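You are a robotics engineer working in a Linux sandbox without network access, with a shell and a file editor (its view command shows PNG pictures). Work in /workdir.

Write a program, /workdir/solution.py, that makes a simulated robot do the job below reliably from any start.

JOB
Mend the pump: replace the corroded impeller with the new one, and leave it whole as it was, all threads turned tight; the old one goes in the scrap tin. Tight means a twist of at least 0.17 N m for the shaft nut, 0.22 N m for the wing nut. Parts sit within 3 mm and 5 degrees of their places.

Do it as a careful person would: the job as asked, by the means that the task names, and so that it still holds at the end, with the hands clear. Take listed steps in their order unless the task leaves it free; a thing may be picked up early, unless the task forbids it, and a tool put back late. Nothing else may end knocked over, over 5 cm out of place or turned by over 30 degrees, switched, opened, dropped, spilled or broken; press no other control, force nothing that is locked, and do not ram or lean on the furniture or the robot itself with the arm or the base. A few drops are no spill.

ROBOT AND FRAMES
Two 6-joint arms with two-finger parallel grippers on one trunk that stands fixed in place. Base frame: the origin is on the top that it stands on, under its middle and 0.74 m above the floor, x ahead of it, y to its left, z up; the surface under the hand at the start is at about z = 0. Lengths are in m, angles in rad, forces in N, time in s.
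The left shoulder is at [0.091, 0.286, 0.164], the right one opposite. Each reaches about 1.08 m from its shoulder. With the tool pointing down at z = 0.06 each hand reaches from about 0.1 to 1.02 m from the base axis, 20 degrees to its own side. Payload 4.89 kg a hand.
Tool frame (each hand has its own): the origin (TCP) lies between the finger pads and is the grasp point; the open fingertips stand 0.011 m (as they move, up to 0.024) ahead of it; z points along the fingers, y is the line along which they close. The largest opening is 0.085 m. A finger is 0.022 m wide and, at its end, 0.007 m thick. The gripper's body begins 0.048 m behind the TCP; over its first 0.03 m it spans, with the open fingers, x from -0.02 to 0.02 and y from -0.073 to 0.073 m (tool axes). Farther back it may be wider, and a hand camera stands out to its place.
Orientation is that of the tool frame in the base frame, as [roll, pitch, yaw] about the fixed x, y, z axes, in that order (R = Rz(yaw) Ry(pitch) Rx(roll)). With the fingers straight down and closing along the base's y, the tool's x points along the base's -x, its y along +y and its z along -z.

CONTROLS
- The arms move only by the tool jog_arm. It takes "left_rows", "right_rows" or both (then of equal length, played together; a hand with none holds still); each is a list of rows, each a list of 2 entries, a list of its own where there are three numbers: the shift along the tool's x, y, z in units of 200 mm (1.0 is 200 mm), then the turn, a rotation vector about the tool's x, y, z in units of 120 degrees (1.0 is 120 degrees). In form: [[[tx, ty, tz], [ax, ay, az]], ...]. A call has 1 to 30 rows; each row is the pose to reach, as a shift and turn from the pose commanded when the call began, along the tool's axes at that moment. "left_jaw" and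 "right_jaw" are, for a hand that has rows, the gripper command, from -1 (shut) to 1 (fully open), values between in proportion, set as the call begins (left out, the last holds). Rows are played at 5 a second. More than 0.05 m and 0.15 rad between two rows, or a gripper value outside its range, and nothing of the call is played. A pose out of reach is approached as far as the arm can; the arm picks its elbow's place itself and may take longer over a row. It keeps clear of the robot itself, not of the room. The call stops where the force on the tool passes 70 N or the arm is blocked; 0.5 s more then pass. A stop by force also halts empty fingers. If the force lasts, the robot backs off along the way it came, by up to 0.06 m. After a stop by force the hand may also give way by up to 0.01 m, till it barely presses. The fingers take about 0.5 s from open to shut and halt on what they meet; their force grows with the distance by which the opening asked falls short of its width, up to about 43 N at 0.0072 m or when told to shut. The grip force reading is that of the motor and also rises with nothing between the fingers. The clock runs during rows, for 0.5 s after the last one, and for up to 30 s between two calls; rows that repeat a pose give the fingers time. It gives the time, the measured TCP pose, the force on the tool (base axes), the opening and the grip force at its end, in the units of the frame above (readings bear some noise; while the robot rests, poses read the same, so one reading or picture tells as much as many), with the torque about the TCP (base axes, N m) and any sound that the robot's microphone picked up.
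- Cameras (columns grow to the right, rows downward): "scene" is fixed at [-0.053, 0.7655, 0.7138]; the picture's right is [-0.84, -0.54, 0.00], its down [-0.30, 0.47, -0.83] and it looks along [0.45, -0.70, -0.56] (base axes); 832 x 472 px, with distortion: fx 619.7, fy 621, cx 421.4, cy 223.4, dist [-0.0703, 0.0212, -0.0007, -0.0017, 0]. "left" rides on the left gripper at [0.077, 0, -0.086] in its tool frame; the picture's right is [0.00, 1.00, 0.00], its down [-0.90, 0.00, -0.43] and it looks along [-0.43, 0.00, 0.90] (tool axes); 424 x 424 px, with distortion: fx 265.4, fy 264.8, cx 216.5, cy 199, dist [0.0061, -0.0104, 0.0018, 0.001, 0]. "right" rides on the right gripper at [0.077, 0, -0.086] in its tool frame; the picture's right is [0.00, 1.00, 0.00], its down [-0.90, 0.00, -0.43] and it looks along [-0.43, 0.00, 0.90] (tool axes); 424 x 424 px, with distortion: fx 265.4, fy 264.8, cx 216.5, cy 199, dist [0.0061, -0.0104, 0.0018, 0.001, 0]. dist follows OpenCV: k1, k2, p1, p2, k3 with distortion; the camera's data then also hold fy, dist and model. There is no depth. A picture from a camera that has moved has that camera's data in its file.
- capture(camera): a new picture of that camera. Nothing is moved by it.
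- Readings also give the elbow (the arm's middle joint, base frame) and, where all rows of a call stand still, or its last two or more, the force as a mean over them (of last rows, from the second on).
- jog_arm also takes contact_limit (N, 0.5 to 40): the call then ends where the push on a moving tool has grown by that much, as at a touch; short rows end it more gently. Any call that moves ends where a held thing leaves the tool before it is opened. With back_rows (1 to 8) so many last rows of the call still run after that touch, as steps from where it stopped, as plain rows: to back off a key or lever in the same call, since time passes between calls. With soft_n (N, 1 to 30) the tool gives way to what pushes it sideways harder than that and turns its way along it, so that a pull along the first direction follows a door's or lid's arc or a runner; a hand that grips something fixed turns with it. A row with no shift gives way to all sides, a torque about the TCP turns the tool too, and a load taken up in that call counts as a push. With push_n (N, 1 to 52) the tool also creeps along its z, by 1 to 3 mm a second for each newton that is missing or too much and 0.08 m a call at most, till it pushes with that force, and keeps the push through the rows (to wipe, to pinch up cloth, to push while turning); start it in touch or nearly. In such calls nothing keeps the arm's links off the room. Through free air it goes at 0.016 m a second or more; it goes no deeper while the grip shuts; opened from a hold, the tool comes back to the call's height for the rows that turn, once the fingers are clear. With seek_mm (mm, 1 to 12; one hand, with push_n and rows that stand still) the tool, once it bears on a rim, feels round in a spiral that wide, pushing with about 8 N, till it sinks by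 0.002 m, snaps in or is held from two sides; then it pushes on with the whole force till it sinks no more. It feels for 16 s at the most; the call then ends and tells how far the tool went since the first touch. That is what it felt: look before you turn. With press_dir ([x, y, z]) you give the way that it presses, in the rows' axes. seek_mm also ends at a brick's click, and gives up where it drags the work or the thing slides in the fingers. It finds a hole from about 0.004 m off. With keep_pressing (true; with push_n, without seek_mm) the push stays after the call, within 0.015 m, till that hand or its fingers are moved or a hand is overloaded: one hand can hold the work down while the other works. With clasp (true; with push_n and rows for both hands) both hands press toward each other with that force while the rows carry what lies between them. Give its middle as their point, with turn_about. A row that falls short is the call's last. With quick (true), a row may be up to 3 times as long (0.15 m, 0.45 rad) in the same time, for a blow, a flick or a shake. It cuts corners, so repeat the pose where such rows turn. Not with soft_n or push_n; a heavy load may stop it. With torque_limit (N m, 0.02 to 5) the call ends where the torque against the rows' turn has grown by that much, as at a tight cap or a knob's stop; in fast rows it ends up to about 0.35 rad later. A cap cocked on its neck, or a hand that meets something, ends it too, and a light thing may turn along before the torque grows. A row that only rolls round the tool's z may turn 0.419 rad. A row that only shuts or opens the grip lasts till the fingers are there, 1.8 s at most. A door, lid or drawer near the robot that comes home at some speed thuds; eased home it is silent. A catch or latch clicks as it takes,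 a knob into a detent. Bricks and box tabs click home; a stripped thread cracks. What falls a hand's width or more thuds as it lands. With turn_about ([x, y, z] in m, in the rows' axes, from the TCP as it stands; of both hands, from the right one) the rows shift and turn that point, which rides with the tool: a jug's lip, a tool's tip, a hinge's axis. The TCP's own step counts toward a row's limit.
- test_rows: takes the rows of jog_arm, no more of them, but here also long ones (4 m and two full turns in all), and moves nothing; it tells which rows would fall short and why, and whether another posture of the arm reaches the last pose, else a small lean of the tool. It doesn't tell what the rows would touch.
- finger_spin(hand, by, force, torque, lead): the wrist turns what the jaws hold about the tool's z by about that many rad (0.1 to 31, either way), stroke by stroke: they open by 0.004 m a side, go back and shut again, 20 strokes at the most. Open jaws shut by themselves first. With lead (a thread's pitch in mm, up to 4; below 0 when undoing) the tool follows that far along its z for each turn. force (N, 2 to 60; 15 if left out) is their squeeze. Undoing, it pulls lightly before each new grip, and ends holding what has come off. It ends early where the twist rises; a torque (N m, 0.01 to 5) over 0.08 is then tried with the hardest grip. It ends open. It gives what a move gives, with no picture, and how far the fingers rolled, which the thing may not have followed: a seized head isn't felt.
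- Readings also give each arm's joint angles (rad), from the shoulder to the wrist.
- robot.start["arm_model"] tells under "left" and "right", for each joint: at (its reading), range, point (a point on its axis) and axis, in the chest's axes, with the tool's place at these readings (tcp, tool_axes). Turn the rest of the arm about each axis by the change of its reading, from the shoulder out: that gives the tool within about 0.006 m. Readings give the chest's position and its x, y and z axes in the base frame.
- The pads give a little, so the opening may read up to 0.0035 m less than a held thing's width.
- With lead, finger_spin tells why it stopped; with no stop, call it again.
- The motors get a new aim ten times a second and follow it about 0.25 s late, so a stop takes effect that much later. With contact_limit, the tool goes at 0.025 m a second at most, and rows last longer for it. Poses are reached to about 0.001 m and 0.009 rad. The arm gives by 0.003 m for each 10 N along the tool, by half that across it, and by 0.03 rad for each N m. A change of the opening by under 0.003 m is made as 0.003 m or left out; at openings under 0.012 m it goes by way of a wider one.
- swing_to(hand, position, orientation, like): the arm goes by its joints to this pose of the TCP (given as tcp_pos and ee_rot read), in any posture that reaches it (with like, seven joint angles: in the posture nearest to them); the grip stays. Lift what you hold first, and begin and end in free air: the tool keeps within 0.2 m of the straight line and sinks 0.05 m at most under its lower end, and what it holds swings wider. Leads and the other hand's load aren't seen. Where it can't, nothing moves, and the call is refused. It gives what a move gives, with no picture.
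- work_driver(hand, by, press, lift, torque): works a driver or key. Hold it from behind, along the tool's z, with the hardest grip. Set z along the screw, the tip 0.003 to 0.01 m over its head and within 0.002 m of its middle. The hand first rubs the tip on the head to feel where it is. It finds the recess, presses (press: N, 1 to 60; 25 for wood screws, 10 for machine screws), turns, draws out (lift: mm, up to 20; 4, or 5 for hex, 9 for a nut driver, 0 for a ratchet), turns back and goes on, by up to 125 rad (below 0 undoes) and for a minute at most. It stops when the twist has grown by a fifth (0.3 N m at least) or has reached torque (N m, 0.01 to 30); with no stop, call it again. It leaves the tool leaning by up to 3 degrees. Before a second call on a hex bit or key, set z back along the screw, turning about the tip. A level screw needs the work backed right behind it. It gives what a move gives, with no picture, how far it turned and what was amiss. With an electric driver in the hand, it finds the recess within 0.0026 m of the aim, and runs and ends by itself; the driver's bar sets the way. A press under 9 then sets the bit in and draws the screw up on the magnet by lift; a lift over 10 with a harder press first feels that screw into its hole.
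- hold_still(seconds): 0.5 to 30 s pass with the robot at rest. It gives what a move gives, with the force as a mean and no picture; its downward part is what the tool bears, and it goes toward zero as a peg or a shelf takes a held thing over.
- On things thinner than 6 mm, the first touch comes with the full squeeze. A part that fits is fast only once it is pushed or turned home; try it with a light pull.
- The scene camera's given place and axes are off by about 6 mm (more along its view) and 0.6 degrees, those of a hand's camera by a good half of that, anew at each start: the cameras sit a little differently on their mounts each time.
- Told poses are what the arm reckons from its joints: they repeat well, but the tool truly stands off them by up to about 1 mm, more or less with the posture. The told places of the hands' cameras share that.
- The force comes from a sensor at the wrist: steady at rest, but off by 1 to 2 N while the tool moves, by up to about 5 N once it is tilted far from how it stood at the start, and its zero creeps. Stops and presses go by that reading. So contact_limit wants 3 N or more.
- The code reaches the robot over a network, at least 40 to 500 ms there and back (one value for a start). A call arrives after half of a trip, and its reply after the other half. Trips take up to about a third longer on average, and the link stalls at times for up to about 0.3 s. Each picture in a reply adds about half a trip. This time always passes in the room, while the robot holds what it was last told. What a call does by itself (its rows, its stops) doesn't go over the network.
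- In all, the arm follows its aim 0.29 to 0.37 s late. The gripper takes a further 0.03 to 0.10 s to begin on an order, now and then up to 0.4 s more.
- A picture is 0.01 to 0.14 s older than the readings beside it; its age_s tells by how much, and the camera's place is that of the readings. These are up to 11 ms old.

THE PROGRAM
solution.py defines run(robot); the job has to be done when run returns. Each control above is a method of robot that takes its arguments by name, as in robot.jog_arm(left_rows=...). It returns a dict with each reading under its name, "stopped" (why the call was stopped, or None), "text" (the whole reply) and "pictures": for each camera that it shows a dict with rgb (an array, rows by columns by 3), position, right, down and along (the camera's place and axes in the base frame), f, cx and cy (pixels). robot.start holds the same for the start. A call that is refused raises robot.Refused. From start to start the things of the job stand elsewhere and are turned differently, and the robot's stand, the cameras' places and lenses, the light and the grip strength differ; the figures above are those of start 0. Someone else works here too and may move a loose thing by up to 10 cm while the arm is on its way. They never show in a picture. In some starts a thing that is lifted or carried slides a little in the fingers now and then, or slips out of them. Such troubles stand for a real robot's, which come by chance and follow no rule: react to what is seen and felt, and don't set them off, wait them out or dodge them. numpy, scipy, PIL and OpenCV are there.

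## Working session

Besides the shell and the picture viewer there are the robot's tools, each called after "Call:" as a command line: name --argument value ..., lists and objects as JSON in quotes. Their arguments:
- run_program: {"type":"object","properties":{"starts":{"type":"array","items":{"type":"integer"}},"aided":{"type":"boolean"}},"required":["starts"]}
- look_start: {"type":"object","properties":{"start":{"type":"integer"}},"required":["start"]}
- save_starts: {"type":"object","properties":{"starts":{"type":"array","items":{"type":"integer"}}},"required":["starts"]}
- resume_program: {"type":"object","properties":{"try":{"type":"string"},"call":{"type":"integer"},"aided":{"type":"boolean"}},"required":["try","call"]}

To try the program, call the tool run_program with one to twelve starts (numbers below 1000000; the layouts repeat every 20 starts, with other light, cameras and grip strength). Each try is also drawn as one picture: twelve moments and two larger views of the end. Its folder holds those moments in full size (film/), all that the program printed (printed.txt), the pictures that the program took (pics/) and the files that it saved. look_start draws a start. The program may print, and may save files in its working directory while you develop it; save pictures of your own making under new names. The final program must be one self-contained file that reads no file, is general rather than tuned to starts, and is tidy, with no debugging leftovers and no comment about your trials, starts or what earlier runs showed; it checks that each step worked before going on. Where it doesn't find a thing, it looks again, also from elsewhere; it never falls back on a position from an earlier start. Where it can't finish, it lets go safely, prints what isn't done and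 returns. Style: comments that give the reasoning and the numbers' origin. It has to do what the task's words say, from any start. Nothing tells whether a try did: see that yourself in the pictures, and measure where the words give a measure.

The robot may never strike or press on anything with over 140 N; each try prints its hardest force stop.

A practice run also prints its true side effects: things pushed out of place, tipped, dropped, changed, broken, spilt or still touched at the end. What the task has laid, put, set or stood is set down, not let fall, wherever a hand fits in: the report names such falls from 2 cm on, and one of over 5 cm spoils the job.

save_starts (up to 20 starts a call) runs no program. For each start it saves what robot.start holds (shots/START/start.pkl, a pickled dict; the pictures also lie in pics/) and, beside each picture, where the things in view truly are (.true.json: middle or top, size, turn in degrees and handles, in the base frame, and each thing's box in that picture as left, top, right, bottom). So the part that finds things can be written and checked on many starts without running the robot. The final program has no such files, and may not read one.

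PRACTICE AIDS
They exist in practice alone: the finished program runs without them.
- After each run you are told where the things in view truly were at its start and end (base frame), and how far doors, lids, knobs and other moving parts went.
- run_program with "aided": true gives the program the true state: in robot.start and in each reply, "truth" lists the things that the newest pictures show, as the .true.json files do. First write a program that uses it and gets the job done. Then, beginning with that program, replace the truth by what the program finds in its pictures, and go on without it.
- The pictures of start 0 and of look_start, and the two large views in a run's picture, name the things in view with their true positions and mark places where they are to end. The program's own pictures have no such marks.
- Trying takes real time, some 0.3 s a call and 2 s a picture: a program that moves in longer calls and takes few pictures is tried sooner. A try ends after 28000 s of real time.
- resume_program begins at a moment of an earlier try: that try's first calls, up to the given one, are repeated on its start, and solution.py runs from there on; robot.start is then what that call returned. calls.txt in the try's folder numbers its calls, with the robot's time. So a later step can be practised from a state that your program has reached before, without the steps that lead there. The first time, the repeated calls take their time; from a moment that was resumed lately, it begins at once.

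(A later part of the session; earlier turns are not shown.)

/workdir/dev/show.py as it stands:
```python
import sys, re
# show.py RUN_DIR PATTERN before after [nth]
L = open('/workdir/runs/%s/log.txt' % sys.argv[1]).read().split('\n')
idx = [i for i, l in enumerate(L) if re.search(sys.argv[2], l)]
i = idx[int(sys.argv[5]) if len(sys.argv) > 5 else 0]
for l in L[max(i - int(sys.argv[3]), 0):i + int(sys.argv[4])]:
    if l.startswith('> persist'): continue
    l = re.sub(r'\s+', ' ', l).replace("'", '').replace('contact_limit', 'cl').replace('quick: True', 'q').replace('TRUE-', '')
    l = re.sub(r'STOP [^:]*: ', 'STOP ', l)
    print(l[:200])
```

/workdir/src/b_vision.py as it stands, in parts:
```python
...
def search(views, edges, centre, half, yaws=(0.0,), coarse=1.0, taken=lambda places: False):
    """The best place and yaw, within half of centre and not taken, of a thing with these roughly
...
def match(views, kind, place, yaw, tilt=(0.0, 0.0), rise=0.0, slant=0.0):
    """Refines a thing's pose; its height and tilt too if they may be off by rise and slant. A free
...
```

Call:
run_program --starts '[21,32,39,31,25,30,33,36,22,28,23,38]' --aided true

```text
start 21: the program ran to its end; ended at 1184 s after 558 calls; force stops 0; side effects: none; picture: runs/023_start21/film.png
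truly, at the start (base frame, m): new impeller middle [0.191, -0.122, 0.013], turned 19.0 degrees; diffuser plate middle [0.24, 0.05, 0.162], turned -90.0 degrees; pump cover middle [0.254, 0.05, 0.181], turned -90.0 degrees; wing nut middle [0.314, 0.05, 0.174], turned -90.0 degrees; wing nut middle [0.203, 0.114, 0.174], turned -90.0 degrees; wing nut middle [0.203, -0.014, 0.174], turned -90.0 degrees; scrap tin top [0.23, -0.295, 0.004], turned -90.0 degrees; leaflet middle [0.452, -0.285, 0.133], turned -79.0 degrees
truly, at the end (base frame, m): new impeller middle [0.191, -0.122, 0.013], turned 19.0 degrees; diffuser plate middle [0.27, 0.22, 0.014], turned -90.0 degrees; pump cover middle [0.454, 0.09, 0.026], turned -90.0 degrees; shaft nut middle [0.52, 0.364, 0.008], turned -131.0 degrees; wing nut middle [0.41, 0.3, 0.011], turned -178.0 degrees; wing nut middle [0.541, 0.24, 0.011], turned -13.0 degrees; wing nut middle [0.42, 0.44, 0.011], turned -4.0 degrees; corroded impeller middle [0.24, 0.05, 0.144], turned -90.0 degrees; scrap tin top [0.23, -0.295, 0.004], turned -90.0 degrees
The pump is mended.
t 1184.1 calls 558

start 32: the program ran to its end; ended at 1545 s after 626 calls; force stops 0; side effects: none; picture: runs/023_start32/film.png
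truly, at the start (base frame, m): new impeller middle [0.146, -0.009, 0.013], turned 173.0 degrees; pump cover middle [0.204, 0.15, 0.181], turned -90.0 degrees; wing nut middle [0.264, 0.15, 0.174], turned -90.0 degrees; wing nut middle [0.153, 0.214, 0.174], turned -90.0 degrees; wing nut middle [0.153, 0.086, 0.174], turned -90.0 degrees; scrap tin top [0.18, -0.195, 0.004], turned -90.0 degrees; leaflet middle [0.447, -0.17, 0.133], turned -79.0 degrees
truly, at the end (base frame, m): new impeller middle [0.146, -0.009, 0.013], turned 173.0 degrees; diffuser plate middle [0.25, -0.06, 0.014], turned -75.0 degrees; pump cover middle [0.405, 0.19, 0.026], turned -90.0 degrees; shaft nut middle [0.55, 0.23, 0.008], turned 16.0 degrees; wing nut middle [0.49, 0.3, 0.011], turned 14.0 degrees; wing nut middle [0.4, 0.311, 0.011], turned 42.0 degrees; corroded impeller middle [0.19, 0.15, 0.144], turned -90.0 degrees
The pump is mended.
t 1544.5 calls 626

start 39: the program ran to its end; ended at 1964 s after 955 calls; force stops 1, the hardest at 70 N; side effects: none; picture: runs/023_start39/film.png
truly, at the start (base frame, m): new impeller middle [0.126, -0.012, 0.013], turned 150.0 degrees; pump cover middle [0.204, 0.15, 0.181], turned -90.0 degrees; shaft nut middle [0.19, 0.15, 0.165], turned -90.0 degrees; wing nut middle [0.264, 0.15, 0.174], turned -90.0 degrees; wing nut middle [0.153, 0.214, 0.174], turned -90.0 degrees; wing nut middle [0.153, 0.086, 0.174], turned -90.0 degrees; scrap tin top [0.18, -0.195, 0.004], turned -90.0 degrees; leaflet middle [0.463, -0.124, 0.133], turned -82.0 degrees
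truly, at the end (base frame, m): new impeller middle [0.126, -0.012, 0.013], turned 150.0 degrees; diffuser plate middle [0.261, -0.03, 0.014], turned -56.0 degrees; pump cover middle [0.404, 0.201, 0.026], turned -90.0 degrees; shaft nut middle [0.238, 0.045, 0.008], turned 30.0 degrees; corroded impeller middle [0.19, 0.15, 0.144], turned -90.0 degrees; scrap tin top [0.18, -0.195, 0.004], turned -90.0 degrees; leaflet middle [0.463, -0.124, 0.133], turned -82.0 degrees; scrap tin middle [0.18, -0.195, 0.015], turned -90.0 degrees
The pump is mended.
t 1964.4 calls 955

start 31: the program ran to its end; ended at 1368 s after 654 calls; force stops 0; side effects: pressed on turbine body with the arm or base; picture: runs/023_start31/film.png
truly, at the start (base frame, m): new impeller middle [0.019, 0.112, 0.013], turned -23.0 degrees; diffuser plate middle [0.24, 0.2, 0.162], turned -90.0 degrees; pump cover middle [0.254, 0.2, 0.181], turned -90.0 degrees; shaft nut middle [0.24, 0.2, 0.165], turned -90.0 degrees; wing nut middle [0.314, 0.2, 0.174], turned -90.0 degrees; wing nut middle [0.203, 0.264, 0.174], turned -90.0 degrees; wing nut middle [0.203, 0.136, 0.174], turned -90.0 degrees; scrap tin top [0.226, -0.023, 0.004], turned 179.0 degrees; leaflet middle [0.475, 0.076, 0.133], turned -93.0 degrees; scrap tin middle [0.226, -0.023, 0.015], turned 179.0 degrees
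truly, at the end (base frame, m): new impeller middle [0.019, 0.112, 0.013], turned -23.0 degrees; diffuser plate middle [0.35, 0.37, 0.014], turned -90.0 degrees; pump cover middle [0.255, -0.211, 0.026], turned -90.0 degrees; shaft nut middle [0.111, 0.06, 0.008], turned -63.0 degrees; wing nut middle [0.611, 0.449, 0.011], turned -15.0 degrees; wing nut middle [0.59, 0.424, 0.011], turned -70.0 degrees; wing nut middle [0.302, 0.103, 0.007], turned -2.0 degrees; corroded impeller middle [0.24, 0.2, 0.144], turned -90.0 degrees; scrap tin top [0.226, -0.023, 0.004], turned 179.0 degrees; leaflet middle [0.475, 0.076, 0.133], turned -93.0 degrees
While standing back: stopped in row 5 (left hand): the arm was blocked (upper arm on something outside); the commanded pose is now the measured one
While standing back: stopped in row 10 (left hand): the arm was blocked (upper arm on something outside); the commanded pose is now the measured one
While standing back: stopped in row 3 (left hand): the arm was blocked (upper arm on something outside); the commanded pose is now the measured one
The pump is mended.
t 1367.8 calls 654

start 25: the program ran to its end; ended at 1487 s after 808 calls; force stops 0; side effects: none; picture: runs/023_start25/film.png
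truly, at the start (base frame, m): new impeller middle [0.203, 0.252, 0.013], turned -41.0 degrees; diffuser plate middle [0.24, 0.1, 0.162], turned -90.0 degrees; pump cover middle [0.254, 0.1, 0.181], turned -90.0 degrees; wing nut middle [0.314, 0.1, 0.174], turned -90.0 degrees; wing nut middle [0.203, 0.164, 0.174], turned -90.0 degrees; wing nut middle [0.203, 0.036, 0.174], turned -90.0 degrees; scrap tin top [0.289, -0.088, 0.004], turned -35.0 degrees; leaflet middle [0.504, -0.194, 0.133], turned -87.0 degrees; scrap tin middle [0.289, -0.088, 0.015], turned -35.0 degrees
truly, at the end (base frame, m): new impeller middle [0.203, 0.252, 0.013], turned -40.0 degrees; diffuser plate middle [0.331, 0.26, 0.014], turned -90.0 degrees; pump cover middle [0.455, 0.14, 0.026], turned -90.0 degrees; shaft nut middle [0.56, 0.262, 0.008], turned -51.0 degrees; wing nut middle [0.471, 0.349, 0.011], turned -12.0 degrees; wing nut middle [0.42, 0.47, 0.011], turned -32.0 degrees; wing nut middle [0.328, -0.01, 0.011], turned -78.0 degrees; corroded impeller middle [0.24, 0.1, 0.144], turned -90.0 degrees; scrap tin top [0.276, -0.069, 0.004], turned -61.0 degrees
The pump is mended.
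t 1487.3 calls 808

start 30: the program ran to its end; ended at 3398 s after 1655 calls; force stops 0; side effects: none; picture: runs/023_start30/film.png
truly, at the start (base frame, m): new impeller middle [0.358, 0.048, 0.013], turned 129.0 degrees; pump cover middle [0.254, 0.15, 0.181], turned -90.0 degrees; wing nut middle [0.314, 0.15, 0.174], turned -90.0 degrees; wing nut middle [0.203, 0.214, 0.174], turned -90.0 degrees; wing nut middle [0.203, 0.086, 0.174], turned -90.0 degrees; scrap tin top [0.212, -0.011, 0.004], turned -14.0 degrees; leaflet middle [0.542, -0.071, 0.133], turned -85.0 degrees
truly, at the end (base frame, m): diffuser plate middle [0.35, -0.07, 0.014], turned -90.0 degrees; pump cover middle [0.455, 0.249, 0.026], turned -90.0 degrees; shaft nut middle [0.44, 0.57, 0.008], turned 80.0 degrees; wing nut middle [0.42, 0.44, 0.011], turned 174.0 degrees
The pump is mended.
t 3398.3 calls 1655

start 33: the program ran to its end; ended at 1840 s after 863 calls; force stops 0; side effects: none; picture: runs/023_start33/film.png
truly, at the start (base frame, m): new impeller middle [0.329, -0.003, 0.013], turned -165.0 degrees; diffuser plate middle [0.29, 0.15, 0.162], turned -90.0 degrees; pump cover middle [0.304, 0.15, 0.181], turned -90.0 degrees; shaft nut middle [0.29, 0.15, 0.165], turned -90.0 degrees; wing nut middle [0.364, 0.15, 0.174], turned -90.0 degrees; wing nut middle [0.253, 0.214, 0.174], turned -90.0 degrees; wing nut middle [0.253, 0.086, 0.174], turned -90.0 degrees; scrap tin top [0.202, -0.138, 0.004], turned 89.0 degrees; leaflet middle [0.538, -0.07, 0.133], turned -99.0 degrees
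truly, at the end (base frame, m): new impeller middle [0.329, -0.003, 0.013], turned -165.0 degrees; diffuser plate middle [0.461, 0.23, 0.014], turned -105.0 degrees; pump cover middle [0.364, 0.35, 0.026], turned -90.0 degrees; shaft nut middle [0.46, 0.48, 0.008], turned -177.0 degrees; wing nut middle [0.55, 0.38, 0.011], turned 145.0 degrees; wing nut middle [0.268, 0.028, 0.007], turned 80.0 degrees; wing nut middle [0.619, 0.27, 0.011], turned -167.0 degrees; corroded impeller middle [0.29, 0.15, 0.144], turned -90.0 degrees; scrap tin top [0.202, -0.138, 0.004], turned 89.0 degrees
The pump is mended.
t 1839.7 calls 863

start 36: the program ran to its end; ended at 1351 s after 604 calls; force stops 0; side effects: none; picture: runs/023_start36/film.png
truly, at the start (base frame, m): new impeller middle [0.308, -0.056, 0.013], turned -118.0 degrees; diffuser plate middle [0.29, 0.15, 0.162], turned -90.0 degrees; pump cover middle [0.304, 0.15, 0.181], turned -90.0 degrees; shaft nut middle [0.29, 0.15, 0.165], turned -90.0 degrees; wing nut middle [0.364, 0.15, 0.174], turned -90.0 degrees; wing nut middle [0.253, 0.214, 0.174], turned -90.0 degrees; wing nut middle [0.253, 0.086, 0.174], turned -90.0 degrees; scrap tin top [0.28, -0.195, 0.004], turned -90.0 degrees; leaflet middle [0.501, 0.023, 0.133], turned -90.0 degrees
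truly, at the end (base frame, m): new impeller middle [0.308, -0.056, 0.013], turned -118.0 degrees; diffuser plate middle [0.52, 0.359, 0.014], turned -105.0 degrees; pump cover middle [0.364, 0.349, 0.026], turned -90.0 degrees; shaft nut middle [0.48, 0.62, 0.008], turned 158.0 degrees; wing nut middle [0.41, 0.51, 0.011], turned -38.0 degrees; wing nut middle [0.181, -0.021, 0.011], turned -44.0 degrees; wing nut middle [0.56, 0.519, 0.011], turned 17.0 degrees; corroded impeller middle [0.29, 0.15, 0.144], turned -90.0 degrees; scrap tin top [0.28, -0.195, 0.004], turned -90.0 degrees
The pump is mended.
t 1350.5 calls 604

start 22: the program ran to its end; ended at 1550 s after 774 calls; force stops 0; side effects: none; picture: runs/023_start22/film.png
truly, at the start (base frame, m): new impeller middle [0.203, 0.095, 0.013], turned 154.0 degrees; diffuser plate middle [0.34, 0.1, 0.162], turned -90.0 degrees; pump cover middle [0.354, 0.1, 0.181], turned -90.0 degrees; shaft nut middle [0.34, 0.1, 0.165], turned -90.0 degrees; wing nut middle [0.414, 0.1, 0.174], turned -90.0 degrees; wing nut middle [0.303, 0.164, 0.174], turned -90.0 degrees; wing nut middle [0.303, 0.036, 0.174], turned -90.0 degrees; scrap tin top [0.227, -0.069, 0.004], turned -75.0 degrees
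truly, at the end (base frame, m): new impeller middle [0.203, 0.095, 0.013], turned 154.0 degrees; diffuser plate middle [0.5, 0.2, 0.014], turned -90.0 degrees; pump cover middle [0.354, 0.3, 0.026], turned -90.0 degrees; wing nut middle [0.37, -0.211, 0.011], turned -167.0 degrees; wing nut middle [0.24, 0.127, 0.009], turned -114.0 degrees; corroded impeller middle [0.34, 0.1, 0.144], turned -90.0 degrees; leaflet middle [0.59, -0.109, 0.133], turned -89.0 degrees; scrap tin middle [0.227, -0.069, 0.015], turned -75.0 degrees
The pump is mended.
t 1550.4 calls 774

start 28: the program ran to its end; ended at 2139 s after 1072 calls; force stops 0; side effects: none; picture: runs/023_start28/film.png
truly, at the start (base frame, m): new impeller middle [0.301, -0.103, 0.013], turned -66.0 degrees; pump cover middle [0.304, 0.1, 0.181], turned -90.0 degrees; wing nut middle [0.364, 0.1, 0.174], turned -90.0 degrees; wing nut middle [0.253, 0.164, 0.174], turned -90.0 degrees; wing nut middle [0.253, 0.036, 0.174], turned -90.0 degrees; scrap tin top [0.151, -0.061, 0.004], turned 97.0 degrees; leaflet middle [0.565, -0.03, 0.133], turned -74.0 degrees
truly, at the end (base frame, m): new impeller middle [0.301, -0.103, 0.013], turned -66.0 degrees; diffuser plate middle [0.23, -0.2, 0.014], turned -90.0 degrees; pump cover middle [0.394, 0.3, 0.026], turned -90.0 degrees; shaft nut middle [0.262, 0.195, 0.008], turned -77.0 degrees; corroded impeller middle [0.29, 0.1, 0.144], turned -90.0 degrees; leaflet middle [0.565, -0.03, 0.133], turned -74.0 degrees; scrap tin middle [0.151, -0.061, 0.015], turned 97.0 degrees
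The pump is mended.
t 2138.4 calls 1072

start 23: the program ran to its end; ended at 1189 s after 627 calls; force stops 0; side effects: none; picture: runs/023_start23/film.png
truly, at the start (base frame, m): new impeller middle [0.137, -0.023, 0.013], turned 155.0 degrees; pump cover middle [0.304, 0.15, 0.181], turned -90.0 degrees; shaft nut middle [0.29, 0.15, 0.165], turned -90.0 degrees; wing nut middle [0.364, 0.15, 0.174], turned -90.0 degrees; wing nut middle [0.253, 0.214, 0.174], turned -90.0 degrees; wing nut middle [0.253, 0.086, 0.174], turned -90.0 degrees; scrap tin top [0.28, -0.195, 0.004], turned -90.0 degrees; leaflet middle [0.586, -0.143, 0.133], turned -95.0 degrees; scrap tin middle [0.28, -0.195, 0.015], turned -90.0 degrees
truly, at the end (base frame, m): new impeller middle [0.137, -0.023, 0.013], turned 155.0 degrees; diffuser plate middle [0.341, 0.32, 0.014], turned -120.0 degrees; pump cover middle [0.504, 0.19, 0.026], turned -90.0 degrees; shaft nut middle [0.6, 0.319, 0.008], turned -42.0 degrees; wing nut middle [0.49, 0.39, 0.011], turned 128.0 degrees; wing nut middle [0.39, -0.03, 0.011], turned 180.0 degrees; wing nut middle [0.41, 0.5, 0.011], turned -17.0 degrees; corroded impeller middle [0.29, 0.15, 0.144], turned -90.0 degrees; scrap tin top [0.28, -0.195, 0.004], turned -90.0 degrees
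The pump is mended.
t 1188.5 calls 627

start 38: the program ran to its end; ended at 4050 s after 2053 calls; force stops 6, the hardest at 95 N; side effects: none; picture: runs/023_start38/film.png
truly, at the start (base frame, m): new impeller middle [0.112, 0.091, 0.013], turned 161.0 degrees; pump cover middle [0.304, 0.15, 0.181], turned -90.0 degrees; wing nut middle [0.364, 0.15, 0.174], turned -90.0 degrees; wing nut middle [0.253, 0.214, 0.174], turned -90.0 degrees; wing nut middle [0.253, 0.086, 0.174], turned -90.0 degrees; scrap tin top [0.28, -0.195, 0.004], turned -90.0 degrees; leaflet middle [0.533, 0.03, 0.133], turned -92.0 degrees
truly, at the end (base frame, m): new impeller middle [0.112, 0.091, 0.013], turned 161.0 degrees; diffuser plate middle [0.521, 0.36, 0.014], turned -90.0 degrees; pump cover middle [0.364, 0.35, 0.026], turned -90.0 degrees; shaft nut middle [0.393, 0.332, 0.016], turned -74.0 degrees; wing nut middle [0.18, -0.03, 0.011], turned -140.0 degrees; wing nut middle [0.42, 0.51, 0.011], turned 101.0 degrees; corroded impeller middle [0.29, 0.15, 0.144], turned -90.0 degrees; scrap tin top [0.28, -0.195, 0.004], turned -90.0 degrees; scrap tin middle [0.28, -0.195, 0.015], turned -90.0 degrees
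The pump is mended.
t 4050.0 calls 2053
```

```bash
cd /workdir; cat > dev/tips.py <<'E'
import re, glob, sys
for f in sorted(glob.glob('/workdir/runs/%s*/log.txt' % sys.argv[1])):
    print(f.split('/')[-2]); n = 0; on = False; k = 0
    for l in open(f):
        m = re.match(r'#(\d+)', l)
        if m: n = int(m[1])
        l = re.sub(r'\s+', ' ', l).strip()
        if l.startswith('DROP'): print(' #%d' % n, re.sub('from.*wall', 'wall', l[5:]) if ' pump ' in l else re.sub(' rel.*', '', l[5:]), end=''); on = True; k = 0
        elif not on or (k > 7 and not l.startswith('CYCLE')): continue
        elif l.startswith('!!') and 'fallen over' not in l: print('\n     #%d ' % n + l[3:95].replace('Setback: ', '').replace('stopped in row', 'row').replace(' (left hand)', ''), end=''); k += 1
        elif l.startswith('LOCATE') and len(sys.argv) > 2: print('\n      ', l, end='')
        elif l.startswith('FOUND'): print(' #%d' % n, re.sub(r'.*tipped', 'F', l), end=''); k += 1
        elif l.startswith('WITHIN'): print(' W' + l[7:], end='')
        elif l.startswith('> grasp'): print(' |L' + l.split()[-1][:-3], end='')
        elif l.startswith('CYCLE done'): print(' DONE tilt', re.search(r"'tilt': (\d+)", l)[1])
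        elif l.startswith('CYCLE'): print('\n   FAILED', l[13:100], re.search(r"'centre.*?\]", l)[0], re.search(r"'tilt': (\d+)", l)[0])
E
python dev/tips.py 023 | cut -c1-260
```

```text
023_start21
 #184 wing nut 1 wall from [0.605 0.358 0.04 ] wall 0.68 W0.45 #203 F 0 err [-0.1 0.2 0. ] tilt 0 W0.3 by feel |L0.0 DONE tilt 0
 |L0.0 #230 wing nut 2 pump wall 0.68 rel [-0.112 0.036] #249 F 0 err [-0.4 -0.1 0. ] tilt 0 |L0.2 DONE tilt 0
 |L0.0 #276 wing nut 3 pump wall 0.68 rel [-0.099 0.061] #296 F 0 err [ 0.4 -0.3 0. ] tilt 0 |L0.2 DONE tilt 0
 |L-0.7 |L-3.0 |L0.6 #371 shaft nut wall from [0.611 0.55 0.056] wall 0.68 #390 F 180 err [-0.1 0.4 0. ] tilt 180 |L0.6 #422 F 90 err [-0.5 -1.6 3. ] tilt 90 |L0.6 #454 F 0 err [-0.2 0.2 0. ] tilt 0 |L0.0 DONE tilt 0
 |L0.0 #477 shaft nut pump wall 0.68 rel [0.067 0.074] #496 F 0 err [-0.8 -0.2 -2.2] tilt 0 |L0.4 DONE tilt 0
 |L0.0 #523 wing nut 1 wall from [0.594 0.564 0.052] wall 0.68 #542 F 0 err [-0.5 0.2 0. ] tilt 0 |L0.0 DONE tilt 0
023_start22
 #186 wing nut 1 wall from [0.711 0.349 0.063] wall 0.78 #205 F 0 err [-0. -0.3 0. ] tilt 0 |L0.0 DONE tilt 0
 |L0.6 #233 wing nut 2 pump wall 0.78 rel [-0.084 0.061] #253 F 118 err [-2.2 3.3 6. ] tilt 118 |L-0.4 #284 F 90 err [-2.5 3.7 5. ] tilt 90 #301 F 90 err [-2.1 4. 5. ] tilt 90 |L0.6 #333 F 0 err [ 0.4 -0.1 0. ] tilt 0 |L0.0 DONE tilt 0
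 |L0.0 #358 wing nut 3 pump wall 0.78 rel [-0.085 -0.004] #376 F 90 err [ 2.8 -0.9 5. ] tilt 90 |L0.2
     #382 the hand met something on its way #399 F 90 err [ 2.8 -1.1 5. ] tilt 90 |L0.4
     #405 the hand met something on its way #422 F 90 err [ 3.1 -0.8 5. ] tilt 90 |L0.0
     #428 the hand met something on its way #445 F 90 err [ 2.6 -0.5 5. ] tilt 90
     #448 the hand met something on its way
   FAILED wing nut 3 the wing nut 3 is out of reach {'name': 'wing nut', 'centre': [0.24, 0.127,  'centre': [0.24, 0.127, 0.009] 'tilt': 90
 #565 shaft nut wall from [0.718 0.367 0.065] wall 0.78 #584 F 0 err [-0.3 0.3 0. ] tilt 0 |L0.0 DONE tilt 0
 |L0.0 #608 shaft nut pump wall 0.78 rel [-0.083 0.085] #627 F 180 err [0.5 0.1 0. ] tilt 180 |L0.6 #661 F 90 err [-2.5 1.9 3. ] tilt 90 |L0.0 #692 F 0 err [-0.4 -0. 0. ] tilt 0 #709 F 0 err [-0.4 0.1 0. ] tilt 0 |L0.0 DONE tilt 0
 |L0.0 W0.3 by feel #735 wing nut 1 wall from [0.724 0.246 0.064] wall 0.78 #754 F 0 err [-0.5 0.1 0. ] tilt 0 W0.3 by feel |L0.0 W0.45 DONE tilt 0
023_start23
 #181 wing nut 1 wall from [0.646 0.609 0.043] wall 0.73 #201 F 118 err [-3. -0.8 6. ] tilt 118 |L0.6 #233 F 0 err [ 0.3 -0.1 0. ] tilt 0 |L0.0 DONE tilt 0
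 #264 F 0 err [-0.1 0.5 0. ] tilt 0 |L0.0 DONE tilt 0
 |L0.6 #292 wing nut 3 pump wall 0.73 rel [ 0.11 -0. ] #312 F 118 err [ 2.1 -2.2 6. ] tilt 118 |L0.0 #347 F 118 err [-0.1 -3.1 6. ] tilt 118 |L0.6 #379 F 0 err [ 0.4 -0.4 0. ] tilt 0 |L0.0 DONE tilt 0
 |L-0.4 |L-2.7 |L0.0 #451 shaft nut wall from [0.645 0.384 0.039] wall 0.73 #470 F 0 err [0.4 0.6 0. ] tilt 0 |L0.0 DONE tilt 0
 |L0.0 #493 shaft nut pump wall 0.73 rel [ 0.061 -0.077] #512 F 0 err [-0.5 -0.2 2.1] tilt 0
     #515 the hand met something on its way #532 F 0 err [-0.4 -0.4 1.8] tilt 0 |L0.4 DONE tilt 0
 |L0.6 #559 wing nut 1 wall from [0.655 0.532 0.047] wall 0.73 #579 F 90 err [-3. -2.1 5. ] tilt 90 |L0.6 #611 F 0 err [-0.2 0.1 0. ] tilt 0 |L0.0 DONE tilt 0
023_start25
 #181 wing nut 1 wall from [0.611 0.299 0.062] wall 0.68 #200 F 0 err [0.5 0.1 0. ] tilt 0 |L0.0 DONE tilt 0
 |L0.6 #224 wing nut 2 pump wall 0.68 rel [-0.081 0.066] #244 F 90 err [4.3 0.4 5. ] tilt 90 |L0.0 #275 F 0 err [0.4 0.3 0. ] tilt 0 #292 F 0 err [0.3 0.5 0. ] tilt 0 |L0.0 DONE tilt 0
 |L0.0 #315 wing nut 3 pump wall 0.68 rel [ 0.081 -0.069] #335 F 0 err [-0.3 -0.6 0. ] tilt 0 |L0.0
     #340 the hand met something on its way #357 F 0 err [-0.2 -0.6 0. ] tilt 0 |L0.2
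     #364 the hand met something on its way #381 F 0 err [-0.2 -0.5 0. ] tilt 0 |L-0.4
     #388 the hand met something on its way #405 F 0 err [-0. -0.4 0. ] tilt 0 |L0.0
     #411 the hand met something on its way
   FAILED wing nut 3 the hand met something on its way {'name': 'wing nut', 'centre': [0.328, -0. 'centre': [0.328, -0.01, 0.011] 'tilt': 0
 #615 shaft nut wall from [0.608 0.412 0.063] wall 0.68 #634 F 0 err [-0.2 -0.4 0. ] tilt 0 |L0.0 DONE tilt 0
 |L0.0 #658 shaft nut pump wall 0.68 rel [-0.009 0.11 ] #677 F 0 err [-0.3 -0.4 0. ] tilt 0 |L0.0
     #683 the hand met something on its way #700 F 0 err [-0.7 -0.5 2.4] tilt 0
     #703 the hand met something on its way #720 F 0 err [-0.6 -0.3 0. ] tilt 0 |L0.2
     #726 the hand met something on its way #743 F 0 err [-0.1 -0.6 0. ] tilt 0 |L0.4 DONE tilt 0
 |L0.0 #772 wing nut 1 wall from [0.609 0.59 0.038] wall 0.68 #791 F 0 err [0.3 0.2 0. ] tilt 0 |L0.0 DONE tilt 0
023_start28
 #186 wing nut 1 wall from [0.656 0.369 0.06 ] wall 0.73 W0.45 #205 F 0 err [1.3 0.3 0. ] tilt 0 W0.3 by feel |L0.0 W0.45 DONE tilt 0
 #240 F 0 err [0.6 0. 0. ] tilt 0 |L0.0 DONE tilt 0
 |L0.0 #264 wing nut 3 pump wall 0.73 rel [-0.117 -0.002] #284 F 0 err [ 0.1 -0.5 0. ] tilt 0 |L0.2 DONE tilt 0
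 |L-0.6 |L-2.8 |L0.0 #359 shaft nut wall from [0.656 0.344 0.053] wall 0.73 #378 F 0 err [ 0.4 -0.1 0. ] tilt 0 |L0.0 DONE tilt 0
 |L0.6 #405 shaft nut pump wall 0.73 rel [-0.041 0.112] #483 F 0 |L-2.8
     #489 the fingers did not close on the shaft nut #520 F 0 err [-0.8 2. 0. ] tilt 0
     #523 the hand met something on its way #599 F 0 |L-2.8
     #605 the fingers did not close on the shaft nut #665 F 0 |L0.4
     #672 the hand met something on its way
   FAILED shaft nut the fingers did not close on the shaft nut {'name': 'shaft nut', 'centre': [0 'centre': [0.262, 0.195, 0.008] 'tilt': 0
023_start30
 #181 wing nut 1 wall from [0.595 0.546 0.036] wall 0.68 #200 F 0 err [-0.5 0. 0. ] tilt 0 |L0.0 DONE tilt 0
 |L0.0 #226 wing nut 2 pump wall 0.68 rel [-0.002 -0.095] #288 F 90 err [114.1 13.2 -12.9] tilt 0
     #291 the hand met something on its way #346 F 118 err [113. 10.3 -22. ] tilt 0
     #349 the hand met something on its way #416 F 0 err [ 94.1 -15.7 102.8] tilt 0 #479 F 118 err [113.4 10.3 -22. ] tilt 0
     #482 the hand met something on its way #559 F 0 err [ 98.5 -29.9 -11.8] tilt 0
   FAILED wing nut 2 the wing nut 2 is nowhere to be seen lying so that it can be taken {'name':  'centre': [0.549, 0.42, 0.011] 'tilt': 0
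 DONE tilt 0
 #1449 shaft nut wall from [0.628 0.47 0.041] wall 0.68 W0.45 #1468 F 0 err [0.3 0.5 0. ] tilt 0 W0.3 by feel |L0.0
     #1477 the fingers did not close on the shaft nut W0.45 #1494 F 0 err [-0.1 0.8 0. ] tilt 0 W0.3 by feel |L0.2 DONE tilt 0
 |L0.6 #1521 shaft nut pump wall 0.68 rel [-0.045 -0.085] #1541 F 90 err [ 1.4 -0.8 2.9] tilt 90 |L0.0 #1573 F 0 err [-0.4 -0.2 0. ] tilt 0 #1590 F 0 err [-0.3 -0.1 0. ] tilt 0 |L0.0 DONE tilt 0
 |L0.0 W0.3 by feel #1617 wing nut 1 wall from [0.628 0.604 0.047] wall 0.68 W0.45 #1636 F 0 err [-0.3 0.5 0. ] tilt 0 W0.3 by feel |L0.0 DONE tilt 0
023_start31
 #235 wing nut 3 pump wall 0.68 rel [ 0.059 -0.089] #253 F 118 err [0.3 3.1 6. ] tilt 118
     #257 the hand met something on its way #274 F 118 err [0.1 3.6 6. ] tilt 118
     #277 the hand met something on its way #294 F 118 err [0.5 3.4 6. ] tilt 118
     #297 the hand met something on its way #314 F 118 err [0.3 3.4 6. ] tilt 118
     #317 the hand met something on its way
   FAILED wing nut 3 the wing nut 3 is out of reach {'name': 'wing nut', 'centre': [0.302, 0.103, 'centre': [0.302, 0.103, 0.007] 'tilt': 118
 DONE tilt 0
 #489 shaft nut pump wall 0.68 rel [-0.022 -0.108] #508 F 0 err [1.9 0.3 0. ] tilt 0 |L0.4 DONE tilt 0
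 |L0.0 #537 wing nut 1 wall from [0.61 0.449 0.061] wall 0.68 #556 F 0 err [ 0.1 -0.6 0. ] tilt 0 W0.3 by feel
     #558 row 3: the arm was blocked (upper arm on something outside); #574 F 0 err [-0.3 -0.8 0. ] tilt 0 |L0.0
     #579 the hand met something on its way #596 F 0 err [-0.3 -0.5 0. ] tilt 0 W0.3 by feel
     #598 row 3: the arm was blocked (upper arm on something outside); #614 F 0 err [-0.6 -0.8 0. ] tilt 0 W0.3 by feel
     #616 row 3: the arm was blocked (upper arm on something outside);
   FAILED wing nut 1 the wing nut 1 is out of reach {'name': 'wing nut', 'centre': [0.611, 0.449, 'centre': [0.611, 0.449, 0.011] 'tilt': 0
023_start32
 #184 wing nut 1 wall from [0.571 0.227 0.04 ] wall 0.63 #203 F 0 err [-0.3 -0.3 0. ] tilt 0 W0.3 by feel |L0.0 DONE tilt 0
 |L0.0 #228 wing nut 2 pump wall 0.63 rel [-0.093 -0.006] #269 F 0 err [-0.6 -0.5 11.9] tilt 180 |L0.0
     #278 row 3: the held thing left the tool; the commanded pose is n #294 F 0 err [-0.1 -0. 11.4] tilt 180 |L0.0
     #318 row 18: the held thing left the tool; the commanded pose is  #334 F 118 err [-0.4 -3.9 6. ] tilt 118 W0.3 by feel
     #336 the hand met something on its way W0.3 by feel #353 F 118 err [-0.2 -3.9 6. ] tilt 118 W0.3 by feel
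     #355 the hand met something on its way
   FAILED wing nut 2 the wing nut 2 is out of reach {'name': 'wing nut', 'centre': [0.599, 0.075, 'centre': [0.599, 0.075, 0.007] 'tilt': 118
 DONE tilt 0
 #465 shaft nut wall from [0.578 0.23 0.06 ] wall 0.63 W0.45 #484 F 0 err [ 0.4 -0.6 0. ] tilt 0 |L0.2 DONE tilt 0
 |L0.0 #510 shaft nut pump wall 0.63 rel [-0.097 -0.051] #529 F 0 err [-1.1 -0.7 0. ] tilt 0 |L0.2 DONE tilt 0
 W0.45 |L0.6 W0.3 by feel #559 wing nut 1 wall from [0.589 0.222 0.052] wall 0.63 W0.3 #578 F 118 err [-2.5 1.3 6. ] tilt 118 |L0.6 #610 F 0 err [ 0.2 -0.2 0. ] tilt 0 |L0.0 DONE tilt 0
023_start33
 #185 wing nut 1 wall from [0.677 0.369 0.063] wall 0.73 W0.45 #204 F 0 err [ 0.3 -0.4 0. ] tilt 0 W0.3 by feel |L0.0 DONE tilt 0
 |L0.0 #231 wing nut 2 pump wall 0.73 rel [ 0.011 -0.12 ] #250 F 118 err [-3.5 1. 6. ] tilt 118
     #253 the hand met something on its way #270 F 118 err [-3.4 1. 6. ] tilt 118
     #273 the hand met something on its way #290 F 118 err [-3.3 0.7 6. ] tilt 118
     #293 the hand met something on its way #310 F 118 err [-3.2 0.8 6. ] tilt 118
     #313 the hand met something on its way
   FAILED wing nut 2 the wing nut 2 is out of reach {'name': 'wing nut', 'centre': [0.268, 0.028, 'centre': [0.268, 0.028, 0.007] 'tilt': 118
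 #403 wing nut 3 pump wall 0.73 rel [0.086 0.069] #423 F 90 err [-1.3 4.2 5. ] tilt 90 |L0.0 #452 F 0 err [ 0.3 -0.4 0. ] tilt 0 #469 F 0 err [ 0.1 -0.3 0. ] tilt 0 |L0.0 DONE tilt 0
 |L-0.4 |L-2.7 |L0.6 #542 shaft nut wall from [0.668 0.459 0.035] wall 0.73 #561 F 180 err [ 0.9 -0.1 0. ] tilt 180 |L0.6 #593 F 90 err [ 1.7 -1. 3. ] tilt 90 |L0.0 #624 F 0 err [-0. -0.3 0. ] tilt 0 |L0.0 DONE tilt 0
 |L0.6 #650 shaft nut pump wall 0.73 rel [ 0.042 -0.091] #671 F 180 err [-0. -0.3 0. ] tilt 180 |L0.2 #706 F 180 err [0.4 0.4 0. ] tilt 180 |L0.6 #738 F 90 err [ 0.7 -2.2 2. ] tilt 90 |L0.6 #770 F 0 err [-0.2 0.6 0. ] tilt 0 |L0.0 DONE tilt 0
 |L0.6 W0.3 by feel #795 wing nut 1 wall from [0.682 0.391 0.055] wall 0.73 W0.45 #815 F 90 err [-3.2 -2.2 5. ] tilt 90 |L0.6 #847 F 0 err [-0.1 0.3 0. ] tilt 0 |L0.0 DONE tilt 0
023_start36
 #207 wing nut 1 wall from [0.662 0.727 0.055] wall 0.73 #227 F 0 err [-0.1 0.9 0. ] tilt 0 |L0.0 DONE tilt 0
 |L0.0 #253 wing nut 2 pump wall 0.73 rel [-0.025 0.089] #272 F 0 err [-0.3 0.5 0. ] tilt 0 |L0.2 DONE tilt 0
 |L0.0
     #296 the fingers did not close on the wing nut 3 #313 F 0 err [0.2 0.6 0. ] tilt 0 |L0.0 DONE tilt 0
 |L-0.4 |L-2.7 |L0.6 #403 F 0 err [0. 1.2 0. ] tilt 0 |L0.0 DONE tilt 0
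 |L0.0 #427 shaft nut pump wall 0.73 rel [-0.098 0.01 ] #447 F 90 err [-2.3 -1.4 5. ] tilt 90 |L-0.6 #483 F 180 err [-0.8 0.6 0. ] tilt 180 |L0.6
     #494 row 4: the held thing left the tool; the commanded pose is n #511 F 0 err [-1. 0.8 0. ] tilt 0 |L0.0 DONE tilt 0
 |L0.6 #535 wing nut 1 wall from [0.646 0.745 0.049] wall 0.73 #555 F 118 err [-2.6 -2.3 6. ] tilt 118 |L0.6 #588 F 0 err [-0.8 1.1 0. ] tilt 0 |L0.0 DONE tilt 0
023_start38
 #181 wing nut 1 wall from [0.645 0.467 0.047] wall 0.73 #200 F 0 err [0.1 0.2 0. ] tilt 0 |L0.0 DONE tilt 0
 |L0.0 #228 wing nut 2 pump wall 0.73 rel [0.033 0.082] #276 F 0 err [-0.8 0.8 7.8] tilt 34
     #284 the hand met something on its way #330 F 0 err [-0.5 0.4 8.3] tilt 34
     #333 the hand met something on its way #387 F 0 err [-0.6 0.9 9.8] tilt 34
     #395 the hand met something on its way #449 F 0 err [-0.6 0.8 10.3] tilt 34
     #456 the hand met something on its way
   FAILED wing nut 2 the hand met something on its way {'name': 'wing nut', 'centre': [0.306, 0.2 'centre': [0.306, 0.243, 0.014] 'tilt': 34
 #1034 wing nut 3 pump wall 0.73 rel [-0.107 0.008] #1053 F 0 err [-0.4 -0.4 0. ] tilt 0 |L0.4 DONE tilt 0
 |L-0.4 |L-2.7 |L0.0 #1129 shaft nut wall from [0.643 0.375 0.049] wall 0.73 #1148 F 0 err [0.1 0.6 0. ] tilt 0 |L0.0 DONE tilt 0
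 |L0.0 #1175 shaft nut pump wall 0.73 rel [0.069 0.084] #1194 F 0
     #1197 the hand met something on its way #1265 F 0 |L0.0
     #1272 the fingers did not close on the shaft nut #1342 F 0 |L0.0
     #1348 the fingers did not close on the shaft nut #1425 F 0 #1494 F 0
   FAILED shaft nut stopped in row 4 (left hand): the force on the tool passed its limit at 77 N  'centre': [0.393, 0.332, 0.016] 'tilt': 180
023_start39
 #245 wing nut 3 pump wall 0.63 rel [0.068 0.057] #264 F 0 err [ 1.1 -0.3 -1.2] tilt 0 |L0.2 DONE tilt 0
 |L-0.6 |L-2.9 |L0.6 W0.3 by feel #343 shaft nut wall from [0.594 0.21 0.057] wall 0.63 W0.3 #362 F 90 err [-1. 1.1 3. ] tilt 90 |L0.2 W0.45 #394 F 90 err [ 1.8 -1.7 5. ] tilt 90 |L0.0
     #404 row 4: the held thing left the tool; the commanded pose is n #421 F 0 err [ 0.2 -0.2 0. ] tilt 0 |L0.0 DONE tilt 0
 W0.3 by feel |L0.0 #446 shaft nut pump wall 0.63 rel [ 0.048 -0.105] #494 F 0 err [-0.6 -1. 0. ] tilt 0
     #496 row 3: the force on the tool passed its limit at 70 N (the r #542 F 0 err [-0.4 -1.1 0. ] tilt 0
     #545 the hand met something on its way #591 F 0 err [-1.3 -1.1 0. ] tilt 0
     #594 the hand met something on its way #640 F 0 err [-0.4 -1.1 0. ] tilt 0
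     #643 the hand met something on its way
   FAILED shaft nut the hand met something on its way {'name': 'shaft nut', 'centre': [0.238, 0.0 'centre': [0.238, 0.045, 0.008] 'tilt': 0
```

```bash
cd /workdir; python dev/show.py 023_start39 '^#496 ' 6 3; python dev/show.py 023_start39 '^#494 ' 200 2 | grep -E 'LOCATE|look_round|survey'; echo; grep -n 'passed its' runs/023_start38/log.txt | sed -E 's/ +/ /g' | cut -c1-170;  python dev/show.py 023_start38 'passed its' 8 2
```

```text
#494 t=1070.5 capture m-c [-0.1 0.1 0.2]
LOCATE 0.28 t0 [ 0.13 -0.145 0.019] -2.06 | 0.15 t90 [ 0.124 -0.14 -0.001] -2.10 | 0.17 t180 [ 0.123 -0.146 -0. ] -2.06
FOUND <shaft nut [0.2374 0.044 0. ] -2.062> [-0. -0.] fitted False tipped 0 err [-0.6 -1. 0. ] tilt 0
> pick_up <shaft nut [0.2374 0.044 0. ] -2.062>
#495 t=1075.7 l r18 {q, jaw: -0.09} [0.2393 0.0381 0.2002] y1.862 F [-0.1 1.1 -0.6] Tz -0.02 w 0.0389 g 0.0 
#496 t=1077.0 l r3 {} [0.2397 0.0384 0.162 ] y1.864 F [-1. 0.7 0.8] Tz -0.09 w 0.0391 g 0.1 STOP the force on the tool passed its limit a 
!! Setback: stopped in row 3 (left hand): the force on the tool passed its limit at 70 N (the readings are from after the stop); the commanded pose is now the measured one
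> recover <shaft nut [0.2374 0.044 0. ] -2.062>
LOCATE 0.54 t90 [0.58 0.246 0. ] 2.69 | 0.44 t0 [0.582 0.246 0. ] 2.61 | 0.24 t180 [0.58 0.237 0.001] 2.61
> look_round [0.5802 0.2457 0.0002]
LOCATE 0.48 t90 [ 0.581 0.246 -0. ] 2.66 | 0.45 t0 [0.58 0.247 0.001] 2.61 | 0.22 t180 [0.58 0.246 0. ] 2.61
> look_round [0.3856 0.3061 0. ]
LOCATE 0.57 t90 [ 0.387 0.307 -0.001] -0.80 | 0.56 t0 [0.388 0.307 0. ] -0.73 | 0.39 t180 [0.387 0.309 0.002] -0.73
> look_round [ 0.3868 0.3073 -0.0012]
LOCATE 0.57 t90 [ 0.387 0.307 -0.001] -0.79 | 0.51 t0 [ 0.386 0.31 -0.003] -0.73 | 0.34 t180 [0.387 0.309 0.002] -0.73
> look_round [0.5696 0.3305 0. ]
LOCATE 0.89 t0 [0.521 0.265 0.001] -2.12 | 0.52 t180 [ 0.515 0.264 -0.008] -2.12 | 0.27 t90 [0.519 0.268 0.002] -1.18
> look_round [0.5213 0.2649 0.001 ]
LOCATE 0.86 t0 [0.521 0.265 0.001] -2.12 | 0.44 t180 [ 0.521 0.265 -0.004] -2.12 | 0.22 t90 [ 0.522 0.267 -0.001] -1.67
> look_round [0.2383 0.0443 0. ]
LOCATE 0.62 t0 [0.238 0.044 0.002] -2.06 | 0.36 t180 [ 0.238 0.044 -0.003] -2.06 | 0.24 t90 [ 0.238 0.045 -0.003] -1.03
> look_round [0.2375 0.044 0.0016]
LOCATE 0.60 t0 [0.237 0.044 0.001] -2.06 | 0.34 t180 [ 0.238 0.044 -0.003] -2.06 | 0.22 t90 [ 0.237 0.045 -0. ] -0.81
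> survey
LOCATE 0.65 t0 [0.238 0.044 0.006] -2.06 | 0.32 t180 [0.234 0.043 0.003] -2.06 | 0.14 t90 [ 0.122 -0.143 0.001] -1.62
> look_round [ 0.1221 -0.1431 0.0008]
LOCATE 0.28 t0 [ 0.13 -0.145 0.019] -2.06 | 0.15 t90 [ 0.124 -0.14 -0.001] -2.10 | 0.17 t180 [ 0.123 -0.146 -0. ] -2.06

1980:#1502 t=3057.5 l r5 {} [0.2536 0.2159 0.1669] y-1.154 F [ 3.1 -0.7 -1.5] Tz 0.35 w 0.026 g 44.8 STOP row 4 (left hand): the force on the tool passed its limit a TRUE
1981:!! Setback: stopped in row 4 (left hand): the force on the tool passed its limit at 78 N (the readings are from after the stop); the commanded pose is now the measur
2187:#1663 t=3335.4 l r5 {} [0.2545 0.2138 0.1719] y-1.142 F [ 0.4 -0.4 -4.1] Tz 0.1 w 0.0255 g 44.6 STOP row 4 (left hand): the force on the tool passed its limit a TRUE
2188:!! Setback: stopped in row 4 (left hand): the force on the tool passed its limit at 83 N (the readings are from after the stop); the commanded pose is now the measur
2289:#1742 t=3490.3 l r5 {} [0.2508 0.085 0.172 ] y-2.192 F [-5.9 -1.4 -4.8] Tz -0.05 w 0.0272 g 44.5 STOP row 4 (left hand): the force on the tool passed its limit a 
2290:!! Setback: stopped in row 4 (left hand): the force on the tool passed its limit at 93 N (the readings are from after the stop); the commanded pose is now the measur
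2388:#1819 t=3621.3 l r5 {} [0.2508 0.0856 0.1731] y-2.190 F [-4.5 -2.8 -0.8] Tz -0.28 w 0.0272 g 45.0 STOP row 4 (left hand): the force on the tool passed its limit a 
2389:!! Setback: stopped in row 4 (left hand): the force on the tool passed its limit at 92 N (the readings are from after the stop); the commanded pose is now the measur
2487:#1896 t=3755.7 l r5 {} [0.251 0.085 0.1731] y-2.182 F [-4.3 -3.2 4.3] Tz 0.04 w 0.0272 g 44.3 STOP row 4 (left hand): the force on the tool passed its limit a 
2488:!! Setback: stopped in row 4 (left hand): the force on the tool passed its limit at 95 N (the readings are from after the stop); the commanded pose is now the measur
2595:#1980 t=3901.8 l r5 {} [0.255 0.2125 0.1677] y-1.130 F [-1.2 -0.9 -1. ] Tz -0.04 w 0.0263 g 44.5 STOP row 4 (left hand): the force on the tool passed its limit a TRU
2596:!! Setback: stopped in row 4 (left hand): the force on the tool passed its limit at 77 N (the readings are from after the stop); the commanded pose is now the measur
2597:!! GiveUp: stopped in row 4 (left hand): the force on the tool passed its limit at 77 N (the readings are from after the stop); the commanded pose is now the measure
2598:CYCLE failed shaft nut stopped in row 4 (left hand): the force on the tool passed its limit at 77 N (the readings are from after the stop); the commanded pose is now
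#1497 t=3049.7 capture m-c [ 0.1 0. -0.6]
SEE shaft nut True pic 1497 agree 0.45 [0.2522 0.2156 0.1391] 0.932 moved [-1.4 2.1] err [-140.8 -116.4 131.1] dyaw 37.4 tilt 180
> grasp <shaft nut [0.2522 0.2156 0.1391] 0.932> -1.1620 0.0000
#1498 t=3051.2 l r2 {} [0.2529 0.2158 0.2158] y-1.164 F [-0.3 0.1 0.4] Tz 0.03 w 0.0392 g 0.0 
#1499 t=3054.2 l r11 {cl: 6} [0.2528 0.2158 0.1655] y-1.164 F [-0.5 0.8 0.9] Tz 0.04 w 0.0392 g 0.1 
#1500 t=3055.8 l r3 {jaw: -1.0} [0.2533 0.2162 0.1659] y-1.163 F [0.8 2.9 2.6] Tz -0.05 w 0.026 g 44.7 
#1501 t=3055.8 capture m-c [1.1 0.6 0.3]
SEE shaft nut True pic 1501 agree 0.21 [0.2532 0.2169 0.1391] 0.932 moved [1. 1.2] err [-139.8 -115.1 131.1] dyaw 37.4 tilt 180
#1502 t=3057.5 l r5 {} [0.2536 0.2159 0.1669] y-1.154 F [ 3.1 -0.7 -1.5] Tz 0.35 w 0.026 g 44.8 STOP the force on the tool passed its limit a IN-HAND [ 46.9 173.9 160.3] tilt 180 yaw -8
!! Setback: stopped in row 4 (left hand): the force on the tool passed its limit at 78 N (the readings are from after the stop); the commanded pose is now the measured one
```

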